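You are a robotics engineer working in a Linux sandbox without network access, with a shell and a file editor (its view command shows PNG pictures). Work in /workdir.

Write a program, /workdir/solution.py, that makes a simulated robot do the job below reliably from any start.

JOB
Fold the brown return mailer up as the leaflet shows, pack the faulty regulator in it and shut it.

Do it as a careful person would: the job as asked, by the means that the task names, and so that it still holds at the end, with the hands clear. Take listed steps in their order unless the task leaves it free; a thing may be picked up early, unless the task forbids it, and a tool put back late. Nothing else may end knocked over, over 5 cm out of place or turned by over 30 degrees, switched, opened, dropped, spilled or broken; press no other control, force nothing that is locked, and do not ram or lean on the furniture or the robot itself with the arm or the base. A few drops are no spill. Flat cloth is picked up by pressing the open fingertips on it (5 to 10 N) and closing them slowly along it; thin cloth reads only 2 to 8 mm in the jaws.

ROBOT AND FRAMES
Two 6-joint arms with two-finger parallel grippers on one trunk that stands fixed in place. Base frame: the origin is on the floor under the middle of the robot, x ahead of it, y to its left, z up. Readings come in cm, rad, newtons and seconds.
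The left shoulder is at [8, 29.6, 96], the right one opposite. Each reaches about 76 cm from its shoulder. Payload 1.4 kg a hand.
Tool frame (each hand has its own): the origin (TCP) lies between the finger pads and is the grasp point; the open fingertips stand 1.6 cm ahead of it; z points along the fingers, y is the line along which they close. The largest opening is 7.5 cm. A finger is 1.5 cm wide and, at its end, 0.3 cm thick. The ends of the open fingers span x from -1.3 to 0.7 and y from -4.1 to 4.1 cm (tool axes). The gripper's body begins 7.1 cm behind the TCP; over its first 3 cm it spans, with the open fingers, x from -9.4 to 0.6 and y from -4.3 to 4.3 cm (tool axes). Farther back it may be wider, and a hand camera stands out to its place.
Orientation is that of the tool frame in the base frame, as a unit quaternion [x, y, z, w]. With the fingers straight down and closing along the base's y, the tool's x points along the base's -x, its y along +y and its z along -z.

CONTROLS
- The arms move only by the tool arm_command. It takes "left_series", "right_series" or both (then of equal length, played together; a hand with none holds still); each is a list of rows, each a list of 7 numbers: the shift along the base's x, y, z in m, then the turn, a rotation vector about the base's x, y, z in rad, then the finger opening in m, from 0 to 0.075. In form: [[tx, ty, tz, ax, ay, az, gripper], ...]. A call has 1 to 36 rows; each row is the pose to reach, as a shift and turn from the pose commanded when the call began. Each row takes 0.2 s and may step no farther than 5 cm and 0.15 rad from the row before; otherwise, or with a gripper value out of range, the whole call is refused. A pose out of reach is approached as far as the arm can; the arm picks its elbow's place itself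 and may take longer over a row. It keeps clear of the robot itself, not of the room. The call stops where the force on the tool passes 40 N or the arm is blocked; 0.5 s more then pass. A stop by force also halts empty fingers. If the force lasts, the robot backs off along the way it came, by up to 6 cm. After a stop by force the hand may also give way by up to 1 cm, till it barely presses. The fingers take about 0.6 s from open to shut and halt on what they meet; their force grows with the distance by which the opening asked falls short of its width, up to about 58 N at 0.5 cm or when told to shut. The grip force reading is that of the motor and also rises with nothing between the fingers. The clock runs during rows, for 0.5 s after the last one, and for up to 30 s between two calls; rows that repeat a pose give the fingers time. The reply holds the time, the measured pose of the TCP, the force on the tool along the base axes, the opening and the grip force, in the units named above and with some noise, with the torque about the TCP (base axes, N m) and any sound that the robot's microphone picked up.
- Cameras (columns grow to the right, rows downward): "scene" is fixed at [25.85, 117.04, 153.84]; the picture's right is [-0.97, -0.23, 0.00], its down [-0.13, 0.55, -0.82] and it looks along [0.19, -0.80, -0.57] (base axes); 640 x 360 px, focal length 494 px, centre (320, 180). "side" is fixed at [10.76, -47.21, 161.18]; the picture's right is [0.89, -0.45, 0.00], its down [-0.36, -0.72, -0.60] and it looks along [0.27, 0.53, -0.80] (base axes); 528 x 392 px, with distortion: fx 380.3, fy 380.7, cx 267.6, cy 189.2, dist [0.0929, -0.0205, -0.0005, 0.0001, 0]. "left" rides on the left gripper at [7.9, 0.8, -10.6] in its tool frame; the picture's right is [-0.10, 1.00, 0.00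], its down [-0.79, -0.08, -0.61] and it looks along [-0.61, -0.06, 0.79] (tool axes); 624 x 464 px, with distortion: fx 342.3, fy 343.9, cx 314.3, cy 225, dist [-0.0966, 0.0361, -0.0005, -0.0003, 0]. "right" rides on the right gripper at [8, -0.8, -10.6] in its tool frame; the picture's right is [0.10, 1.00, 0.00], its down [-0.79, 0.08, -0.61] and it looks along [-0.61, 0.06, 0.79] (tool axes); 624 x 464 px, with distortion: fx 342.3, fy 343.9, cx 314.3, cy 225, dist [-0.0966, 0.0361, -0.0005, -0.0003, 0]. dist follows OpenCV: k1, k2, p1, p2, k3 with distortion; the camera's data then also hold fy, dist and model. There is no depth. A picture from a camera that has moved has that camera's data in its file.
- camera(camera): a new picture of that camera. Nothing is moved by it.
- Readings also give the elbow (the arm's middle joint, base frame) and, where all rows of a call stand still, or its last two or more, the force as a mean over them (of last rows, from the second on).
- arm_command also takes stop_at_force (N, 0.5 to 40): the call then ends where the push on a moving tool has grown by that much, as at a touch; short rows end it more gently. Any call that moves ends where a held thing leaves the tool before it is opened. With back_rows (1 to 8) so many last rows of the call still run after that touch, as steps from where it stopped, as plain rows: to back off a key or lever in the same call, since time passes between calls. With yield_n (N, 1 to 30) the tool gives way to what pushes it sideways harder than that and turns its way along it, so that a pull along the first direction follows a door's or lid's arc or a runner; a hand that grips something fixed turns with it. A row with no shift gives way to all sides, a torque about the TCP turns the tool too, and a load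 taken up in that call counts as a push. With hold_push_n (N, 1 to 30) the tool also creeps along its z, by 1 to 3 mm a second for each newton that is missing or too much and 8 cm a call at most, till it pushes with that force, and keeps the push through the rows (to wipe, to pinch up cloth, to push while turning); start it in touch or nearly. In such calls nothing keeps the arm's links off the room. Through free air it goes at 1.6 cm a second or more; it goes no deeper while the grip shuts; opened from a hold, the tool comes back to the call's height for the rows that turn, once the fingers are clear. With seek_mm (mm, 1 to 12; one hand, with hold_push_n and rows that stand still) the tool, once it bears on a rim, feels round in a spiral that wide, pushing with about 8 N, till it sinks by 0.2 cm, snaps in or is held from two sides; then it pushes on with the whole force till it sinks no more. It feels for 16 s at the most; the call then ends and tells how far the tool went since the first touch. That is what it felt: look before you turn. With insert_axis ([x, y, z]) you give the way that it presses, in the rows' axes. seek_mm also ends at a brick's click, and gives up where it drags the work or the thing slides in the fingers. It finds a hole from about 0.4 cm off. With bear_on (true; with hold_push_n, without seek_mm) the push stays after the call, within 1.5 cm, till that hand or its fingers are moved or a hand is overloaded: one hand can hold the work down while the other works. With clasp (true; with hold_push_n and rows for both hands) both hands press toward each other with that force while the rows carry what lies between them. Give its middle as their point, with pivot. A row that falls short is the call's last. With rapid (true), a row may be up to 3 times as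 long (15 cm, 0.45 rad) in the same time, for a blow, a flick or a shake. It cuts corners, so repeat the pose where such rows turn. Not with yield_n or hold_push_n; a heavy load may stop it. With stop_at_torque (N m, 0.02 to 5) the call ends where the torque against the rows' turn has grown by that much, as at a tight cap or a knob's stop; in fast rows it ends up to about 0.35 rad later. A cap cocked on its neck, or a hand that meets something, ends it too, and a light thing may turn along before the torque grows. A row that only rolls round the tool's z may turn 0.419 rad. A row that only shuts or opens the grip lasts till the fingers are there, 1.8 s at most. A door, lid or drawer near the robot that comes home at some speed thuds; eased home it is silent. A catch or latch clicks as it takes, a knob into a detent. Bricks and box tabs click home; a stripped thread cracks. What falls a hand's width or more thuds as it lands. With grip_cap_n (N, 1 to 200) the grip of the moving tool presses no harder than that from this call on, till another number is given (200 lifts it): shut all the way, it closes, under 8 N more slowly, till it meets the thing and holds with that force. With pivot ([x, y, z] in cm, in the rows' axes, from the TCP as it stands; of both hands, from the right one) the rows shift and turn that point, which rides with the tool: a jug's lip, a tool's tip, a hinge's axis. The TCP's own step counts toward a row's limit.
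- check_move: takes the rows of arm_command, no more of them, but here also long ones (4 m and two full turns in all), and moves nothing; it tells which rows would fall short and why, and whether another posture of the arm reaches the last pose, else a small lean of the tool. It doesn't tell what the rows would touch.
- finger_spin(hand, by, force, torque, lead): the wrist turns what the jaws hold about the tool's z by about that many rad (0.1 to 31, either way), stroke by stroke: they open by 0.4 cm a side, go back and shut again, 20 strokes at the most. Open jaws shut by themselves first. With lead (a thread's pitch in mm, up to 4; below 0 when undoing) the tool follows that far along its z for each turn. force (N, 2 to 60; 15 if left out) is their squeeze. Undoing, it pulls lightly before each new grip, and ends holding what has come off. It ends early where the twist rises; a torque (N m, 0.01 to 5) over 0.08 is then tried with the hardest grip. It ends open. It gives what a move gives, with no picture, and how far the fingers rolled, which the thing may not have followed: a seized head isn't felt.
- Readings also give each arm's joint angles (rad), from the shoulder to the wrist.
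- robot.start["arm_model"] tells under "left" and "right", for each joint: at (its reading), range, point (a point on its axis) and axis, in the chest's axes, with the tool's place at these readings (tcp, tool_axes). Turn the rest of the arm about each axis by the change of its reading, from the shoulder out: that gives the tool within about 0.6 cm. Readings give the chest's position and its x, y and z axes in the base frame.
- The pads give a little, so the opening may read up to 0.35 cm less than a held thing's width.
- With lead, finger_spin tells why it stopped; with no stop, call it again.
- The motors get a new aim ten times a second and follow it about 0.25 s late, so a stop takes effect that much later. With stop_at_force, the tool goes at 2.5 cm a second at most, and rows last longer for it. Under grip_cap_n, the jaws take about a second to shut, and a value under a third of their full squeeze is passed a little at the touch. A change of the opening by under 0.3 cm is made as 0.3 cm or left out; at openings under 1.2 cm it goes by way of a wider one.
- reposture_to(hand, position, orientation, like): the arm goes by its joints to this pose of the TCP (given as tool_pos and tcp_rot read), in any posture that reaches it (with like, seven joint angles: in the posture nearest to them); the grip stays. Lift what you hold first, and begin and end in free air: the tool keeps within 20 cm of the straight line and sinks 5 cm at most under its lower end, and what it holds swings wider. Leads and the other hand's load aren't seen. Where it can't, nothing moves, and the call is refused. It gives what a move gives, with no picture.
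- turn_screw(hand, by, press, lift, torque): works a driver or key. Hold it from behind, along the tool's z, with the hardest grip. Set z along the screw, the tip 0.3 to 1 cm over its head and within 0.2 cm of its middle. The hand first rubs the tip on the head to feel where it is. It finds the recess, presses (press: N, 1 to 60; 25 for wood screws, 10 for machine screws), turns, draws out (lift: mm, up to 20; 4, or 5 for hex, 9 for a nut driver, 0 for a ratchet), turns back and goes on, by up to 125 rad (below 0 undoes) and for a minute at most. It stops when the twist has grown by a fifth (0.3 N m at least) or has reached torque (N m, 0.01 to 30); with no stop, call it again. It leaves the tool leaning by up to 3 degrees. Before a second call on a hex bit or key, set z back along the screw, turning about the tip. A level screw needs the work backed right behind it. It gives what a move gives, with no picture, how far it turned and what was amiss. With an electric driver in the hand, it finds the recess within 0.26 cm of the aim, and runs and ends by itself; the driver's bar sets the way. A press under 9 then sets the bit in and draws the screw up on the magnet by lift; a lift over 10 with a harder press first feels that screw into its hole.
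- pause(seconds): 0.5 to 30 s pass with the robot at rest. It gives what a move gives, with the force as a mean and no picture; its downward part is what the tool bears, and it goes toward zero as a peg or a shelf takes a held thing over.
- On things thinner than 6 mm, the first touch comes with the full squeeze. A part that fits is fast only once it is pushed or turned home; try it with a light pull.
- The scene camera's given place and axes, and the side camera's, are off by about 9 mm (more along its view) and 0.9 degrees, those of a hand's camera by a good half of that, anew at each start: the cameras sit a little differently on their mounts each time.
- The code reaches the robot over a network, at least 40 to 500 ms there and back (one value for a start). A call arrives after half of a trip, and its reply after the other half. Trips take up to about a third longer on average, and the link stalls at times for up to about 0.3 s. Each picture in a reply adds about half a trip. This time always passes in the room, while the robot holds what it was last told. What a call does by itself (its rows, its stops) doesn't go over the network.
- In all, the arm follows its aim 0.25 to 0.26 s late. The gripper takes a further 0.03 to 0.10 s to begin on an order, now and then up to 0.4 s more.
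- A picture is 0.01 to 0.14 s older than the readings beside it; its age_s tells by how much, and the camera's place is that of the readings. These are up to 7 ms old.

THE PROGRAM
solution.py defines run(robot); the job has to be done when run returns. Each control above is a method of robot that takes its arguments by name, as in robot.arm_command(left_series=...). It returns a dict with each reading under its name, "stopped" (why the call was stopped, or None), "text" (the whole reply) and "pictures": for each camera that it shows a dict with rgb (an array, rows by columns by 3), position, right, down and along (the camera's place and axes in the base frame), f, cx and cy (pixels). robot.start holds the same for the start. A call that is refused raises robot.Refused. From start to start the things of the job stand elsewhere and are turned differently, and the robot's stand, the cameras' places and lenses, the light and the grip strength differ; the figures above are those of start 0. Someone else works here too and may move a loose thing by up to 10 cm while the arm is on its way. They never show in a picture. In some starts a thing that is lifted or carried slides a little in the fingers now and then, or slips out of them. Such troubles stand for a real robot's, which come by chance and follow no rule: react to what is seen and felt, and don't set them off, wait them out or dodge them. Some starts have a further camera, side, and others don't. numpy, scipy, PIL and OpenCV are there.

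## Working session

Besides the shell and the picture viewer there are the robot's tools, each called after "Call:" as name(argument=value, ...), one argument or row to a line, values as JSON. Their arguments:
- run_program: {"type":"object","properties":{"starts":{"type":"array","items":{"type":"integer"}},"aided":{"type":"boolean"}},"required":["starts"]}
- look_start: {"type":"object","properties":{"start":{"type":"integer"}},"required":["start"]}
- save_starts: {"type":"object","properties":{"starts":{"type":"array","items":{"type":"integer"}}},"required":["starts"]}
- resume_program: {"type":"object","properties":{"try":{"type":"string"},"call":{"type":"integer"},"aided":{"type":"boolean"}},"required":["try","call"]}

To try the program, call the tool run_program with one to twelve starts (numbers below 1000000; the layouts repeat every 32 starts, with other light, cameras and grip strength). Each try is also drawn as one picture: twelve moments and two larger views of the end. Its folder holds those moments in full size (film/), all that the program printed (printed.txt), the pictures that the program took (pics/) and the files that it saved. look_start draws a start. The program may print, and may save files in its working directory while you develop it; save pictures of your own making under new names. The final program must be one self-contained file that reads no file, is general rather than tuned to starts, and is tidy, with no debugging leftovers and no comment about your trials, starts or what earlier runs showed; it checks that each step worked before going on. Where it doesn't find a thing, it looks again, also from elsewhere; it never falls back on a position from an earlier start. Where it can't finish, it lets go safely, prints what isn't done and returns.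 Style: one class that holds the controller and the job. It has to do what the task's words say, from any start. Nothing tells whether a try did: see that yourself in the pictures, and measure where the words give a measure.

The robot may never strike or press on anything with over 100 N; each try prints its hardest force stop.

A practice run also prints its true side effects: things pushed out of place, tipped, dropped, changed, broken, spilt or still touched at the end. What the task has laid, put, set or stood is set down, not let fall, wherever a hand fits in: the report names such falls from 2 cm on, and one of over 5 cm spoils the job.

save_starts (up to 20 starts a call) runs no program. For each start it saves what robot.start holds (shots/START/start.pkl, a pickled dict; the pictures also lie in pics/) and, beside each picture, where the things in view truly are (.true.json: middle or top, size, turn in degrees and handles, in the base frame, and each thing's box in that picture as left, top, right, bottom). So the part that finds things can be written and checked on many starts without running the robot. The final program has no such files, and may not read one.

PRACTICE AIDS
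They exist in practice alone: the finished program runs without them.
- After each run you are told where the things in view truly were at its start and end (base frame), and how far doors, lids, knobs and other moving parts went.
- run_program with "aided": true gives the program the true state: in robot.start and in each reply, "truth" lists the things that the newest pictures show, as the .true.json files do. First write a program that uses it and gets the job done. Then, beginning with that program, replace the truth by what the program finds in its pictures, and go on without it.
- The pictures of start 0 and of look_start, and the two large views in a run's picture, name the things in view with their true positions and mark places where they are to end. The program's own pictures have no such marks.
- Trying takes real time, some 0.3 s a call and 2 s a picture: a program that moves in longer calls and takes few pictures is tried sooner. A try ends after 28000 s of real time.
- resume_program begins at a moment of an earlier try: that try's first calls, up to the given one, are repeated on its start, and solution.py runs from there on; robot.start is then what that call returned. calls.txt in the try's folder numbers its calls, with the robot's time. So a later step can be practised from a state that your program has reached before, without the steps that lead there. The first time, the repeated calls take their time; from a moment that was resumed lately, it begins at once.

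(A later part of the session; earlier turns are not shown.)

Call:
resume_program(
  try="030_start21",
  call=46,
  aided=true,
)

```text
start 21: the program ran to its end; ended at 286 s after 79 calls; force stops 0; side effects: rp mailer is still touched; rp mailer right front ear is still touched; rp mailer right roll is still touched; rp mailer right inner is still touched; picture: runs/036_start21/film.png
truly, at the start (base frame, cm): brown return mailer middle [44.0, 16.5, 74.1], turned -2.0 degrees; faulty regulator middle [47.3, -27.8, 76.0], turned 5.0 degrees; brown return mailer inside top [44.0, 16.9, 74.3], turned -2.0 degrees; brown return mailer left front ear middle [32.3, 8.6, 74.1], turned to -0.0 degrees (shut 90.0, open 0.0); brown return mailer front wall middle [43.8, 8.2, 74.1], turned to 0.0 degrees (shut 90.0, open 0.0); brown return mailer left lid wing middle [34.3, 33.3, 74.1], turned to 0.0 degrees (shut 90.0, open 0.0); regulator tray middle [46.9, -27.8, 74.7], turned 5.0 degrees; brown return mailer left outer wall middle [32.0, 16.8, 74.1], turned to -0.0 degrees (shut 90.0, open 0.0); brown return mailer left wall top middle [29.0, 16.9, 74.1], turned to 0.0 degrees (shut 90.0, open 0.0); brown return mailer tuck flap middle [44.6, 40.7, 74.1], turned to -0.0 degrees (shut 90.0, open 0.0); brown return mailer left inner wall middle [26.1, 17.0, 74.1], turned to 0.0 degrees (shut 90.0, open 0.0); brown return mailer left back ear middle [32.8, 25.0, 74.1], turned to 0.0 degrees (shut 90.0, open 0.0); brown return mailer right front ear middle [55.2, 8.0, 74.1], turned to -0.0 degrees (shut 90.0, open 0.0); brown return mailer lid middle [44.4, 32.9, 74.1], turned to -0.0 degrees (shut 90.0, open 0.0); brown return mailer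 back wall middle [44.2, 24.8, 74.1], turned to -0.0 degrees (shut 90.0, open 0.0); brown return mailer right outer wall middle [56.0, 16.2, 74.1], turned to -0.0 degrees (shut 90.0, open 0.0)
truly, at the end (base frame, cm): brown return mailer middle [44.0, 17.2, 74.2], turned -90.0 degrees; faulty regulator middle [47.3, -27.8, 76.0], turned 5.0 degrees; brown return mailer inside top [44.4, 17.2, 74.3], turned -90.0 degrees; brown return mailer right wall top middle [44.0, 5.6, 79.3], turned to 18.9 degrees (shut 90.0, open 0.0); brown return mailer right front ear middle [40.2, 7.8, 77.1], turned to 82.1 degrees (shut 90.0, open 0.0); brown return mailer right outer wall middle [44.0, 6.7, 76.6], turned to 65.6 degrees (shut 90.0, open 0.0); brown return mailer right inner wall middle [44.0, 6.2, 82.2], turned to 20.2 degrees (shut 90.0, open 0.0); brown return mailer front wall middle [37.8, 17.2, 76.7], turned to 77.2 degrees (shut 90.0, open 0.0); brown return mailer back wall middle [50.1, 17.2, 76.8], turned to 81.5 degrees (shut 90.0, open 0.0); brown return mailer left front ear middle [40.2, 26.7, 77.1], turned to 77.7 degrees (shut 90.0, open 0.0); brown return mailer left outer wall middle [44.0, 29.2, 74.2], turned to 0.1 degrees (shut 90.0, open 0.0); brown return mailer right back ear middle [51.3, 6.1, 76.5], turned to -31.9 degrees (shut 90.0, open 0.0); brown return mailer left back ear middle [51.3, 28.3, 76.5], turned to -32.0 degrees (shut 90.0, open 0.0); brown return mailer right lid wing middle [51.4, 7.0, 84.9], turned to 0.4 degrees (shut 90.0, open 0.0); brown return mailer left wall top middle [44.0, 32.1, 74.2], turned to -0.5 degrees (shut 90.0, open 0.0); brown return mailer lid middle [51.4, 17.2, 84.8], turned to -1.0 degrees (shut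 90.0, open 0.0)
truly, parts that move: brown return mailer left front ear turns from 90 (shut) to 0 (open) degrees: -0 at the start, -76.6 to 142.8 on the way, 77.7 at the end; brown return mailer front wall turns from 90 (shut) to 0 (open) degrees: 0 at the start, 0 to 160.2 on the way, 77.2 at the end; brown return mailer left lid wing turns from 90 (shut) to 0 (open) degrees: 0 at the start, 0 to 0.3 on the way, 0.3 at the end; brown return mailer left outer wall turns from 90 (shut) to 0 (open) degrees: -0 at the start, -0.2 to 0.8 on the way, 0.1 at the end; brown return mailer left wall top turns from 90 (shut) to 0 (open) degrees: 0 at the start, -0.8 to 4 on the way, -0.5 at the end; brown return mailer tuck flap turns from 90 (shut) to 0 (open) degrees: -0 at the start, -0 to 17.7 on the way, 17.7 at the end; brown return mailer left inner wall turns from 90 (shut) to 0 (open) degrees: 0 at the start, -0.1 to 35 on the way, 11.9 at the end; brown return mailer left back ear turns from 90 (shut) to 0 (open) degrees: 0 at the start, -32 to 0 on the way, -32 at the end
#48  r (43.9 16.0 -2) front 20 back 89 tuck 18 backearL -32 backearR -32 n63 0.1
#50  l (43.9 16.0 -2)  n135 0.3
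#51 hold left tip [-3.31  0.72  0.07] F [-6.24  1.12 26.9 ] w 0.0
   plan right front tilt 8 margin 0.24 gap -0.1 26 33
#54 peak r (44.1 16.5 -1) front 160 frontearL -77 frontearR -77 
#57 set r (44.1 16.5 -1) front 96 frontearL -44 frontearR -44 n48 0.1
#60  l (44.1 16.5 -1)  n97 0.1
#63  l (43.4 17.3 -90) front 93 back 84 n105 0.2
#65  l (43.4 17.3 -90)  n74 0.4
#69 peak l (43.5 17.3 -89) topL 4 innerL 35 
#71 peeled l (43.6 17.1 -89) topL -1 innerL 12 n68 0.1
#73  l (43.6 17.1 -89)  n50 0.4
#77 peak l (43.6 17.0 -89) topR 5 innerR 36 
#79 peeled l (43.6 17.5 -90) topR -0 innerR 14 n37 0.4
#80  s (43.6 17.5 -90)  
#83  r (43.6 17.5 -90)  n164 0.2
#84 hold right tip [ 3.61 -0.69 -0.01] F [ 4.1 -4.4 22. ] w 0.0
#86  l (43.6 17.5 -90)  n101 0.3
#88 peak l (43.7 17.5 -90) front 84 frontearL 143 
#90 set l (43.7 17.5 -90) frontearL 78 n130 0.2
#92  l (43.7 17.5 -90)  n53 0.2
#94 peak l (43.7 17.5 -90)  
#96 set l (43.7 17.5 -90)  n109 0.3
#97  s (43.7 17.5 -90)  
#102  l (43.7 17.5 -90)  n178 0.1
#103 hold left tip [-2.15 -0.43  0.13] F [-4.52 -2.77 22.8 ] w 0.0
#105  r (43.9 17.2 -90)  n105 0.2
#107 peak r (44.0 17.2 -90) frontearR 146 
#109 set r (44.0 17.2 -90) frontearR 80 n123 0.2
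#111  r (44.0 17.2 -90)  n61 0.2
#113 peak r (44.0 17.2 -90)  
#115 set r (44.0 17.2 -90)  n101 0.2
#116  s (44.0 17.2 -90)  
#118  r (44.0 17.2 -90)  n115 0.1
#120 roll r (44.0 17.2 -90) back 82 outerR 59 topR 10 innerR 17 frontearR 83 
#120  right tip [ 9.09 -1.19  7.26] F [ 4.6 -4.8  0.8] w 7.03
#122 roll r (44.0 17.2 -90) outerR 65 
#122  right tip [ 8.81 -1.6   4.37] F [ 1.1 -0.7  0.2] w 5.42
#124 roll r (44.0 17.2 -90) outerR 57 topR 17 innerR 27 
#124  right tip [10.35 -1.71  2.88] F [ 4.6 -0.7  7.1] w 4.01
  #125 stopped in row 2 (right hand): the held thing left the tool; the commanded pose is now the measured one ['stopped in row 2 (right hand): the held thing left the tool; the commanded pose is now the measured one']
HITCH stopped in row 2 (right hand): the held thing left the tool; the commanded pose is now the measured one
```

```bash
cd /workdir && wc -l src/*.py dev/*.py && ls runs | tail -5
```

```text
   228 src/arm.py
    69 src/dev.py
   194 src/geo.py
   198 src/job.py
   181 src/see.py
    10 dev/b.py
    13 dev/balls.py
     7 dev/base.py
     4 dev/build.py
    21 dev/e1.py
    20 dev/e2.py
    24 dev/e3.py
    23 dev/e4.py
    19 dev/ear.py
    27 dev/f1.py
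    27 dev/f10.py
    30 dev/f2.py
    14 dev/f3.py
    13 dev/f4.py
    16 dev/f5.py
    21 dev/f6.py
    11 dev/f7.py
     6 dev/f8.py
     6 dev/f9.py
    55 dev/flatfit.py
     5 dev/g1.py
     6 dev/g2.py
    11 dev/g3.py
     9 dev/g4.py
    14 dev/g5.py
     8 dev/g6.py
    20 dev/geom_truth.py
    34 dev/kinfit.py
    24 dev/lay2.py
    18 dev/layout.py
    90 dev/lib.py
    18 dev/mont.py
    19 dev/overview.py
    13 dev/plate.py
    66 dev/prim.py
    12 dev/reach.py
    13 dev/reach2.py
    23 dev/rect.py
     6 dev/st.py
    18 dev/stiff.py
    30 dev/tips.py
   100 dev/v0.py
  1794 total
032_start21
033_start21
034_start21
035_start21
036_start21
```

```bash
cd /workdir && cat src/geo.py src/arm.py
```

```text
from collections import namedtuple

import numpy as np
import cv2
from scipy.sparse.csgraph import dijkstra
from scipy.spatial.transform import Rotation

HANDS = ('left', 'right')
TABLE = 74.0
CARD = 0.27
UP = np.array([0., 0., 1.])
rad, deg = np.radians, np.degrees


def other_hand(hand):
    return HANDS[1 - HANDS.index(hand)]


def unit(v):
    v = np.asarray(v, float)
    return v / np.linalg.norm(v, axis=-1, keepdims=True)


def rotv(v):
    return cv2.Rodrigues(np.asarray(v, float))[0]


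def logr(R):
    return Rotation.from_matrix(R).as_rotvec()


def rotz(degrees):
    return rotv([0, 0, rad(degrees)])


def wrap(degrees):
    return (degrees + 180) % 360 - 180


def down(heading=0, pitch=0, roll=0):
    """Fingers down, the hand's camera behind them; pitch tips them ahead, roll to the left."""
    return rotz(heading) @ rotv([rad(roll), 0, 0]) @ rotv([0, -rad(pitch), 0]) @ np.diag([-1., 1, -1])


def build_panels():
    """The blank's panels: name, parent, a point of the crease, the way from it, corners.

    A corner's third number is 1 where the side that begins there is a cut edge.
    """
    panels = [('floor', None, (0, 0), (1, 0), [(-9.33, -5.65, 0), (9.33, -5.65, 0), (9.33, 5.65, 0), (-9.33, 5.65, 0)]),
              ('front', 'floor', (0, -5.645), (0, -1),
               [(-9, -5.645, 0), (-9, -10.95, 1), (-1.1, -10.95, 0), (1.1, -10.95, 1), (9, -10.95, 0), (9, -5.645, 0)]),
              ('back', 'floor', (0, 5.645), (0, 1), [(-9, 5.645, 0), (9, 5.645, 0), (9, 10.965, 0), (-9, 10.965, 0)]),
              ('lid', 'back', (0, 10.965), (0, 1), [(-8.2, 10.965, 0), (8.2, 10.965, 0), (8.2, 21.92, 0), (-8.2, 21.92, 0)]),
              ('tuck', 'lid', (0, 21.92), (0, 1),
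               [(-7.9, 21.92, 0), (7.9, 21.92, 1), (7.9, 24.7, 1), (7.4, 26.1, 1), (6, 26.6, 1), (-6, 26.6, 1),
                (-7.4, 26.1, 1), (-7.9, 24.7, 1)])]
    for side, s in (('L', -1), ('R', 1)):
        half = [('outer', 'floor', 9.327, [(9.327, -5.7, 1), (14.63, -5.7, 0), (14.63, 5.7, 1), (9.327, 5.7, 0)]),
                ('top', 'outer' + side, 14.63, [(14.63, -5.35, 1), (15.305, -5.35, 0), (15.305, 5.35, 1), (14.63, 5.35, 0)]),
                ('inner', 'top' + side, 15.305, [(15.305, -5.35, 1), (20.5, -5.25, 1), (20.5, 5.25, 1), (15.305, 5.35, 0)]),
                ('wing', 'lid', 8.2, [(8.2, 11.1, 0), (8.5, 11.1, 1), (10, 12.1, 1), (11.5, 13.7, 1), (12.6, 15.6, 1),
                                      (12.6, 19.7, 1), (8.2, 21.33, 0)])]
        for wall, t in (('front', -1), ('back', 1)):
            ear = [(9, 5.9, 1), (13.8, 5.9, 0), (14.1, 6.2, 1), (14.1, 9.3, 1), (11.7, 10.7, 1), (9, 10.7, 0)]
            half.append((wall + 'ear', wall, 9.0, [(x, t * y, c) for x, y, c in ear]))
        panels += [(name + side, parent, (s * at, 0), (s, 0), [(s * x, y, c) for x, y, c in corners])
                   for name, parent, at, corners in half]
    return panels


PANELS = build_panels()
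PANEL = {p[0]: i for i, p in enumerate(PANELS)}
PARENT = [PANEL.get(p[1]) for p in PANELS]
PIVOT = np.array([(*p[2], 0) for p in PANELS], float)
AXIS = np.cross([(*p[3], 0) for p in PANELS], UP)
CORNERS = [np.array(p[4], float) for p in PANELS]


def sides_of(corners):
    """Start, end, outward normal and kind of each side of a convex polygon."""
    a = np.c_[corners[:, :2], np.zeros(len(corners))]
    b = np.roll(a, -1, 0)
    n = unit(np.cross(b - a, UP))
    return a, b, n * np.sign(((a - a.mean(0)) * n).sum(1))[:, None], corners[:, 2]


def build_slabs():
    """Each panel as the planes (normals, offsets) that bound it."""
    slabs = []
    for corners in CORNERS:
        a, _, n, _ = sides_of(corners)
        slabs.append((np.vstack([n, UP, -UP]), np.r_[(a * n).sum(1), CARD / 2, CARD / 2]))
    return slabs


def build_rim(step=0.4):
    """Points along the cut edges: panel, place on the flat blank, outward normal."""
    rim = []
    for i, corners in enumerate(CORNERS):
        for a, b, n, cut in zip(*sides_of(corners)):
            count = int(np.linalg.norm(b - a) / step) * int(cut)
            for t in (np.arange(count) + .5) / max(count, 1):
                p = a + t * (b - a)
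                if not (abs(p[0]) > 20.4 and 1.8 < abs(p[1]) < 4.1):
                    rim.append((i, p, n))
    return [np.array(column) for column in zip(*rim)]


def build_chain():
    """chain[i, j]: crease j carries panel i."""
    chain = np.eye(len(PANELS))
    for i in range(1, len(PANELS)):
        chain[i] += chain[PARENT[i]]
    return chain[:, 1:]


SLABS, CHAIN = build_slabs(), build_chain()
RIM_PANEL, RIM_POINT, RIM_NORMAL = build_rim()

# The estimate: the floor's place and turn, the creases, and for each arm its joints' offsets,
# their play in the present posture and the seat of its camera.
POSE, CREASES = slice(0, 6), slice(6, 22)
OFFSET = {'left': slice(22, 28), 'right': slice(40, 46)}
PLAY = {'left': slice(28, 34), 'right': slice(46, 52)}
MOUNT = {'left': slice(34, 40), 'right': slice(52, 58)}
STATES = 58


def crease(name):
    return 5 + PANEL[name]


def panel_frames(x):
    """Turn and shift of every panel from the flat blank to the base frame."""
    Rs, ts = [rotv([x[3], x[4], 0]) @ rotv([0, 0, x[5]])], [x[:3]]
    for i in range(1, len(PANELS)):
        R, up = rotv(AXIS[i] * x[5 + i]), PARENT[i]
        Rs.append(Rs[up] @ R)
        ts.append(Rs[up] @ (PIVOT[i] - R @ PIVOT[i]) + ts[up])
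    return np.array(Rs), np.array(ts)


def carry(frames, panel, points, shift=True):
    return np.einsum('nij,nj->ni', frames[0][panel], points) + (frames[1][panel] if shift else 0)


def cast(frames, origin, rays):
    """For each ray and panel, the multiple of the ray at which it enters that panel."""
    hits = np.full((len(rays), len(PANELS)), np.inf)
    for i, (normals, offsets) in enumerate(SLABS):
        normals = normals @ frames[0][i].T
        along = rays @ normals.T
        at = (offsets - normals @ (origin - frames[1][i])) / np.where(np.abs(along) < 1e-9, 1e-9, along)
        enter = np.where(along < 0, at, 0).max(1)
        hit = enter < np.where(along < 0, np.inf, at).min(1)
        hits[hit, i] = enter[hit]
    return hits


def distance_to_panels(frames, points, moving=None):
    """A lower bound of each point's distance from the nearest panel that the moving crease doesn't carry."""
    nearest = np.full(points.shape[:-1], np.inf)
    for (normals, offsets), R, t, creases in zip(SLABS, *frames, CHAIN):
        if moving == 'floor' or moving and creases[PANEL[moving] - 1]:
            continue
        beyond = np.maximum((points - t) @ (R @ normals.T) - offsets, 0)
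        nearest = np.minimum(nearest, np.hypot(beyond[..., :-2].max(-1), beyond[..., -2:].max(-1)))
    return nearest


def project(pic, view, points):
    R, t = view
    local = (points - t) @ R
    z = np.maximum(local[..., 2], 1e-2)
    x, y = local[..., 0] / z, local[..., 1] / z
    if 'dist' in pic:
        k1, k2, p1, p2 = pic['dist'][:4]
        r2 = np.minimum(x * x + y * y, 2)
        f = 1 + k1 * r2 + k2 * r2 * r2
        xy = np.clip(x * y, -2, 2)
        x, y = x * f + 2 * p1 * xy + p2 * r2, y * f + 2 * p2 * xy + p1 * r2
    return np.stack([pic['f'] * x + pic['cx'], pic.get('fy', pic['f']) * y + pic['cy']], -1)


def rays_of(pic, view, pixels):
    K = np.array([[pic['f'], 0, pic['cx']], [0, pic.get('fy', pic['f']), pic['cy']], [0, 0, 1]])
    flat = cv2.undistortPoints(np.asarray(pixels, float).reshape(-1, 1, 2), K, np.asarray(pic.get('dist', np.zeros(5)), float))
    return np.c_[flat[:, 0], np.ones(len(flat))] @ view[0].T


def given_view(pic):
    return Rotation.from_matrix(np.array([pic['right'], pic['down'], pic['along']]).T).as_matrix(), np.array(pic['position'], float)

STIFFNESS = np.array([250, 350, 250, 20, 22, 18.])
JOINTS = [0, 1, 3, 4, 5, 6]
ELBOW_STRAIGHT, SHOULDER_AHEAD, WRIST_LINK = 0.24, 2.0, 7.39
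KNUCKLE = np.array([-4.4, 0, -16.64])
TIP = np.array([0.3, 0, 1.6])
MOUNTING_PLATE = np.array([[-12, -46, 77], [17, 46, 87]])
TILTS = np.array([(0, 0, 0)] + [rotz(way) @ (rad(tilt), 0, 0) for tilt in (4, 8, 12, 17, 22, 28) for way in range(0, 360, 30)])
Pose = namedtuple('Pose', 'place turn opening point push', defaults=(0.0, TIP, np.zeros(3)))
# Balls that cover a finger (at no opening) and the rest of the hand: x, y, z in the tool frame and radius.
FINGER_BALLS = np.array([(-0.3, 0.15, 0.9, 0.7), (-0.8, 0.3, -0.7, 1.1), (-0.5, 0.6, -2.6, 1.2), (-2.9, 0.6, -2.6, 1.2),
                         (-0.7, 0.9, -5, 1.5), (-3.1, 0.9, -5, 1.5), (-5.5, 0.9, -5.2, 1.5), (-7.6, 0.9, -6, 1.2)])
FINGER_ENDS = 8
HAND_BALLS = np.array([(x, y, -9, 2.3) for x in (-7.4, -4.4, -1.4) for y in (-2.3, 2.3)]
                      + [(x, y, -7.9, 1) for x in (-8.6, -5.8, -3, -0.2) for y in (-3.7, 3.7)]
                      + [(-4.4, 0, -13, 3.3), (-4.4, 0, -17, 3.6), (1.5, 0, -12.5, 1), (4.5, 0, -12, 1), (8.3, 0, -11.3, 2.1)])


class Hitch(Exception):
    """A step did not go as planned."""


class Arm:
    def start_arms(self, robot):
        self.robot, self.reply = robot, robot.start
        chest = np.array(self.reply['chest position'])
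        self.arm = {}
        self.reply['arm_model'] = self.reply.get('arm_model') or MODEL  # DEV
        for hand, model in self.reply['arm_model'].items():
            self.arm[hand] = dict(at=np.array(model['at'])[JOINTS], range=np.array(model['range'])[JOINTS],
                                  point=np.array(model['point'])[JOINTS] + chest, axis=unit(np.array(model['axis'])[JOINTS]),
                                  tcp=np.array(model['tcp']) + chest,
                                  turn=Rotation.from_matrix(np.array(model['tool_axes']).T).as_matrix())
        self.aim = {hand: self.read(hand) for hand in HANDS}
        self.opening = {hand: self.reply[hand + '_width'] for hand in HANDS}
        self.obstacles = []

    # ---- kinematics

    def read(self, hand):
        return np.array(self.reply[hand + '_tool_pos']), Rotation.from_quat(self.reply[hand + '_tcp_rot']).as_matrix()

    def joints(self, hand):
        return np.array(self.reply[hand + '_joint angles'])[JOINTS]

    def force(self, hand):
        return np.array(self.reply[hand + '_contact_force'])

    def forward(self, hand, q):
        """Place and turn of the tool, with the axis and a point of each joint."""
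        arm, R, t, axes, points = self.arm[hand], np.eye(3), np.zeros(3), [], []
        for axis, point, angle in zip(arm['axis'], arm['point'], q - arm['at']):
            axes.append(R @ axis)
            points.append(R @ point + t)
            turn = rotv(axis * angle)
            t, R = t + R @ (point - turn @ point), R @ turn
        return R @ arm['tcp'] + t, R @ arm['turn'], np.array(axes), np.array(points)

    def inverse(self, hand, p, R):
        """Joint readings for true poses, and how far they stay from their ends (negative: out of reach)."""
        arm = self.arm[hand]
        base, shoulder, elbow, wrist, knuckle, _ = arm['point']
        upper, fore = np.linalg.norm(elbow - shoulder), np.linalg.norm(wrist - elbow)
        out = p + R @ KNUCKLE - (*base[:2], shoulder[2])
        ahead, mirror = unit(out * (1, 1, 0)), np.sign(arm['axis'][0, 2])
        pitch = np.arctan2((R[..., 2] * ahead).sum(-1), R[..., 2, 2]) % (2 * np.pi)
        sway = np.arccos(np.clip(mirror * (R[..., 2] * np.cross(UP, ahead)).sum(-1), -1, 1))
        across = np.cos(pitch)[..., None] * ahead - np.sin(pitch)[..., None] * UP
        r = (out * ahead).sum(-1) - SHOULDER_AHEAD - WRIST_LINK * np.sin(pitch)
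        h = out[..., 2] - WRIST_LINK * np.cos(pitch)
        bend = (r * r + h * h - upper ** 2 - fore ** 2) / (2 * upper * fore)
        crook = np.arccos(np.clip(bend, -1, 1))
        lift = np.arctan2(r, h) - np.arctan2(fore * np.sin(crook), upper + fore * np.cos(crook))
        q = np.stack([mirror * np.arctan2(ahead[..., 1], ahead[..., 0]), lift, crook + ELBOW_STRAIGHT, pitch - lift - crook - ELBOW_STRAIGHT,
                      sway, -mirror * np.arctan2((R[..., 1] * across).sum(-1), (R[..., 0] * across).sum(-1))], -1) - self.x[OFFSET[hand]]
        low, high = arm['range'].T
        return q, np.minimum(np.minimum(q - low, high - q).min(-1), 2 * (0.99 - bend))

    def misreading(self, hand, x):
        return x[OFFSET[hand]] + x[PLAY[hand]]

    def tool(self, hand, x=None):
        """Where the tool truly is, by the estimate."""
        q, (p, R) = self.joints(hand), self.read(hand)
        before, after = self.forward(hand, q), self.forward(hand, q + self.misreading(hand, self.x if x is None else x))
        return p + after[0] - before[0], after[1] @ before[1].T @ R

    def aim_for(self, hand, p, R, point, push):
        """The pose to command so that this point of the tool is truly at p and pushes with that force."""
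        q = self.inverse(hand, p - R @ point, R)[0]
        at, turn, axes, points = self.forward(hand, q + self.x[OFFSET[hand]])
        after = self.forward(hand, q - 0.7 * self.x[PLAY[hand]] + np.cross(axes, p - points) @ push / 100 / STIFFNESS)
        return p - R @ point + after[0] - at, after[1] @ turn.T @ R

    def plan(self, hand, poses, moving=None):
        """Commands for poses in the base frame, each tilted as little as keeps the arm within reach and clear.

        The crease named as moving, and all that it carries, is meant to be touched.
        """
        place, turn, opening, point, push = (np.array(column) for column in zip(*poses))
        R = Rotation.from_rotvec(TILTS).as_matrix() @ turn[:, None]
        q, margin = self.inverse(hand, place[:, None] - (R @ point[:, None, :, None])[..., 0], R)
        gap = self.clearance(hand, q.reshape(-1, 6), opening.max(), FINGER_ENDS, moving).reshape(margin.shape)
        cost = deg(np.linalg.norm(TILTS, axis=1)) ** 2 / 30 + 400 * np.maximum(0.12 - margin, 0) + 8 * np.maximum(1 - gap, 0) ** 2
        change = deg(np.linalg.norm(TILTS[:, None] - TILTS, axis=-1)) ** 2 / 4
        for i in range(len(poses) - 1, 0, -1):
            cost[i - 1] += (cost[i] + change).min(1)
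        chosen = [cost[0].argmin()]
        for row in cost[1:]:
            chosen.append((row + change[chosen[-1]]).argmin())
        picked = np.arange(len(poses)), chosen
        self.planned = deg(np.linalg.norm(TILTS[chosen], axis=1)).max(), margin[picked].min(), gap[picked].min()  # DEV
        if self.planned[0] > 13 or self.planned[2] < 0: print('   plan', hand, moving, 'tilt %.0f margin %.2f gap %.1f' % self.planned, gap[picked].argmin(), len(poses))  # DEV
        if margin[picked].min() < 0.02:
            raise Hitch('out of reach')
        return [(*self.aim_for(hand, place[i], R[i, k], point[i], push[i]), opening[i]) for i, k in enumerate(chosen)]

    # ---- free paths

    def balls(self, hand, postures, opening):
        """Centres (for each posture) and radii of the balls that cover an arm; the fingers come first."""
        arm, R, t, links = self.arm[hand], np.eye(3)[None], np.zeros((1, 3)), []
        for axis, point, angles in zip(arm['axis'], arm['point'], (postures - arm['at']).T):
            turn = Rotation.from_rotvec(np.outer(angles, axis)).as_matrix()
            t, R = t + (R @ (point - turn @ point)[..., None])[..., 0], R @ turn
            links.append((R, t))
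        finger = FINGER_BALLS + (0, opening / 2, 0, 0)
        tool = np.vstack([np.stack([finger, finger * (1, -1, 1, 1)], 1).reshape(-1, 4), HAND_BALLS])
        _, _, elbow, wrist, knuckle, _ = arm['point']
        crook = 6 * unit(np.cross(wrist - elbow, arm['axis'][2]))
        parts = ((5, arm['tcp'] + tool[:, :3] @ arm['turn'].T, tool[:, 3]),
                 (3, np.array([knuckle + 2.5 * arm['axis'][4], (knuckle + wrist) / 2]), [4.4, 4]),
                 (2, np.linspace(wrist, elbow + crook, 6), np.linspace(4.3, 6, 6)))
        centres = [points @ links[link][0].transpose(0, 2, 1) + links[link][1][:, None] for link, points, _ in parts]
        return np.concatenate(centres, 1), np.concatenate([radii for _, _, radii in parts])

    def clearance(self, hand, postures, opening, skip=0, moving=None):
        """For each posture, the arm's distance from the mailer, the furniture and the other arm."""
        centres, radii = self.balls(hand, postures + self.x[OFFSET[hand]], opening)
        centres, radii, other = centres[:, skip:], radii[skip:], other_hand(hand)
        others, other_radii = self.balls(other, self.joints(other)[None] + self.x[OFFSET[other]], self.opening[other])
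        gaps = [centres[..., 2] - TABLE, distance_to_panels(panel_frames(self.x), centres, moving),
                (np.linalg.norm(centres[:, :, None] - others, axis=-1) - other_radii).min(-1) - 1]
        for low, high in [MOUNTING_PLATE] + self.obstacles:
            gaps.append(np.linalg.norm(centres - np.clip(centres, low, high), axis=-1))
        return (np.min(gaps, 0) - radii).min(1)

    def route(self, hand, goal, opening, margin=3.0):
        """Postures that lead to the goal through free air: the shortest way over random stations."""
        start, (low, high) = self.joints(hand), self.arm[hand]['range'].T
        random, scale = np.random.default_rng(0), np.array([45, 45, 30, 15, 15, 8.])
        stations = start + random.uniform(-0.1, 1.1, (160, 1)).clip(0, 1) * (goal - start)
        stations += random.uniform(0.15, 1, (160, 1)) * random.normal((0, -0.4, 0.1, -0.2, 0, 0), (.3, .3, .3, .35, .3, .2), (160, 6))
        stations = np.clip(stations, low + (0.1, 0.1, 0.5, 0.1, 0.1, 0.1), high - 0.1)
        stations = np.vstack([start, goal, stations[self.clearance(hand, stations, opening) > margin][:60]])
        length = np.linalg.norm((stations[:, None] - stations) * scale, axis=-1) + 3
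        tight, cost, checked = self.clearance(hand, stations[:2], opening), length.copy(), set()
        while True:
            came_from = dijkstra(cost, indices=1, return_predecessors=True)[1]
            path = [0]
            while path[-1] != 1:
                path.append(came_from[path[-1]])
            fresh = {(min(a, b), max(a, b)) for a, b in zip(path, path[1:])} - checked
            if not fresh or len(checked) > 400:
                return stations[path]
            for a, b in fresh:
                postures = np.linspace(stations[a], stations[b], int(length[a, b] / 1.5) + 2)
                from_ends = np.linalg.norm((postures[:, None] - stations[:2]) * scale, axis=-1)
                wanted = np.minimum(margin, (tight - 0.3 + 0.15 * from_ends).min(1))
                cost[a, b] = cost[b, a] = length[a, b] + 30 * np.maximum(wanted - self.clearance(hand, postures, opening), 0).sum()
            checked |= fresh

    # ---- motion

    def rows(self, hand, way, step, turn):
        (p0, R0), g0, rows = self.aim[hand], self.opening[hand], []
        for p1, R1, g1 in way:
            p1, R1, g1 = p0 if p1 is None else p1, R0 if R1 is None else R1, g0 if g1 is None else g1
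            swing = logr(R1 @ R0.T)
            count = int(max(1, np.ceil(np.linalg.norm(p1 - p0) / step), np.ceil(np.linalg.norm(swing) / turn)))
            rows += [(p0 + (p1 - p0) * s, rotv(swing * s) @ R0, g0 + (g1 - g0) * s) for s in np.arange(1, count + 1) / count]
            p0, R0, g0 = p1, R1, g1
        return rows

    def go(self, ways, step=3.0, turn=0.13, **options):
        """Lead each hand through its list of (place, turn, opening)."""
        series = {hand: self.rows(hand, way, step, turn) for hand, way in ways.items()}
        count = max(map(len, series.values()))
        series = {hand: [rows[int(np.ceil((i + 1) * len(rows) / count)) - 1] for i in range(count)] for hand, rows in series.items()}
        for first in range(0, count, 36):
            call = {}
            for hand, rows in series.items():
                p0, R0 = self.aim[hand]
                call[hand + '_series'] = [[*((p - p0) / 100).tolist(), *logr(R @ R0.T).tolist(), float(np.clip(g, 0, 7.5)) / 100]
                                          for p, R, g in rows[first:first + 36]]
            self.reply = self.robot.arm_command(**call, **options)
            short = self.reply['stopped'] or 'out of reach' in self.reply['text']
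            for hand in HANDS:
                if hand in series and not short:
                    p, R, self.opening[hand] = series[hand][first:first + 36][-1]
                    self.aim[hand] = p, R
                elif hand in series or self.reply['stopped']:
                    self.aim[hand], self.opening[hand] = self.read(hand), self.reply[hand + '_width']
            self.note('move')  # DEV
            if short:
                raise Hitch(self.reply['stopped'] or 'a hand fell short of its aim')

    def move(self, hand, *way, **options):
        self.go({hand: way}, **options)

    def travel(self, hand, target, *then, **options):
        """Go to the target round whatever is in the way, and on through the poses that follow."""
        p, R, opening = target
        opening = self.opening[hand] if opening is None else opening
        stations, way = self.route(hand, self.inverse(hand, p, R)[0] + self.x[OFFSET[hand]], max(opening, self.opening[hand])), []
        for a, b in zip(stations, stations[1:]):
            fine = [self.forward(hand, q)[:2] for q in np.linspace(a, b, 12)]
            need = max(max(np.linalg.norm(u[0] - v[0]) / 4, np.linalg.norm(logr(u[1] @ v[1].T)) / 0.125) for u, v in zip(fine, fine[1:]))
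            way += [(*self.forward(hand, q)[:2], None) for q in np.linspace(a, b, int(11 * need) + 2)[1:]]
        way = [(p1, R1, None if i < 2 else opening) for i, (p1, R1, _) in enumerate(way[:-1])] + [(p, R, opening)]
        self.move(hand, *way, *self.rows_after(hand, way[-1], then), step=4.5, turn=0.14, **options)

    def rows_after(self, hand, begin, way, step=2.0):
        """A way in short steps, from a pose that the hand has not reached yet."""
        aim, opening = self.aim[hand], self.opening[hand]
        self.aim[hand], self.opening[hand] = begin[:2], begin[2]
        rows = self.rows(hand, way, step, 0.12)
        self.aim[hand], self.opening[hand] = aim, opening
        return rows
```

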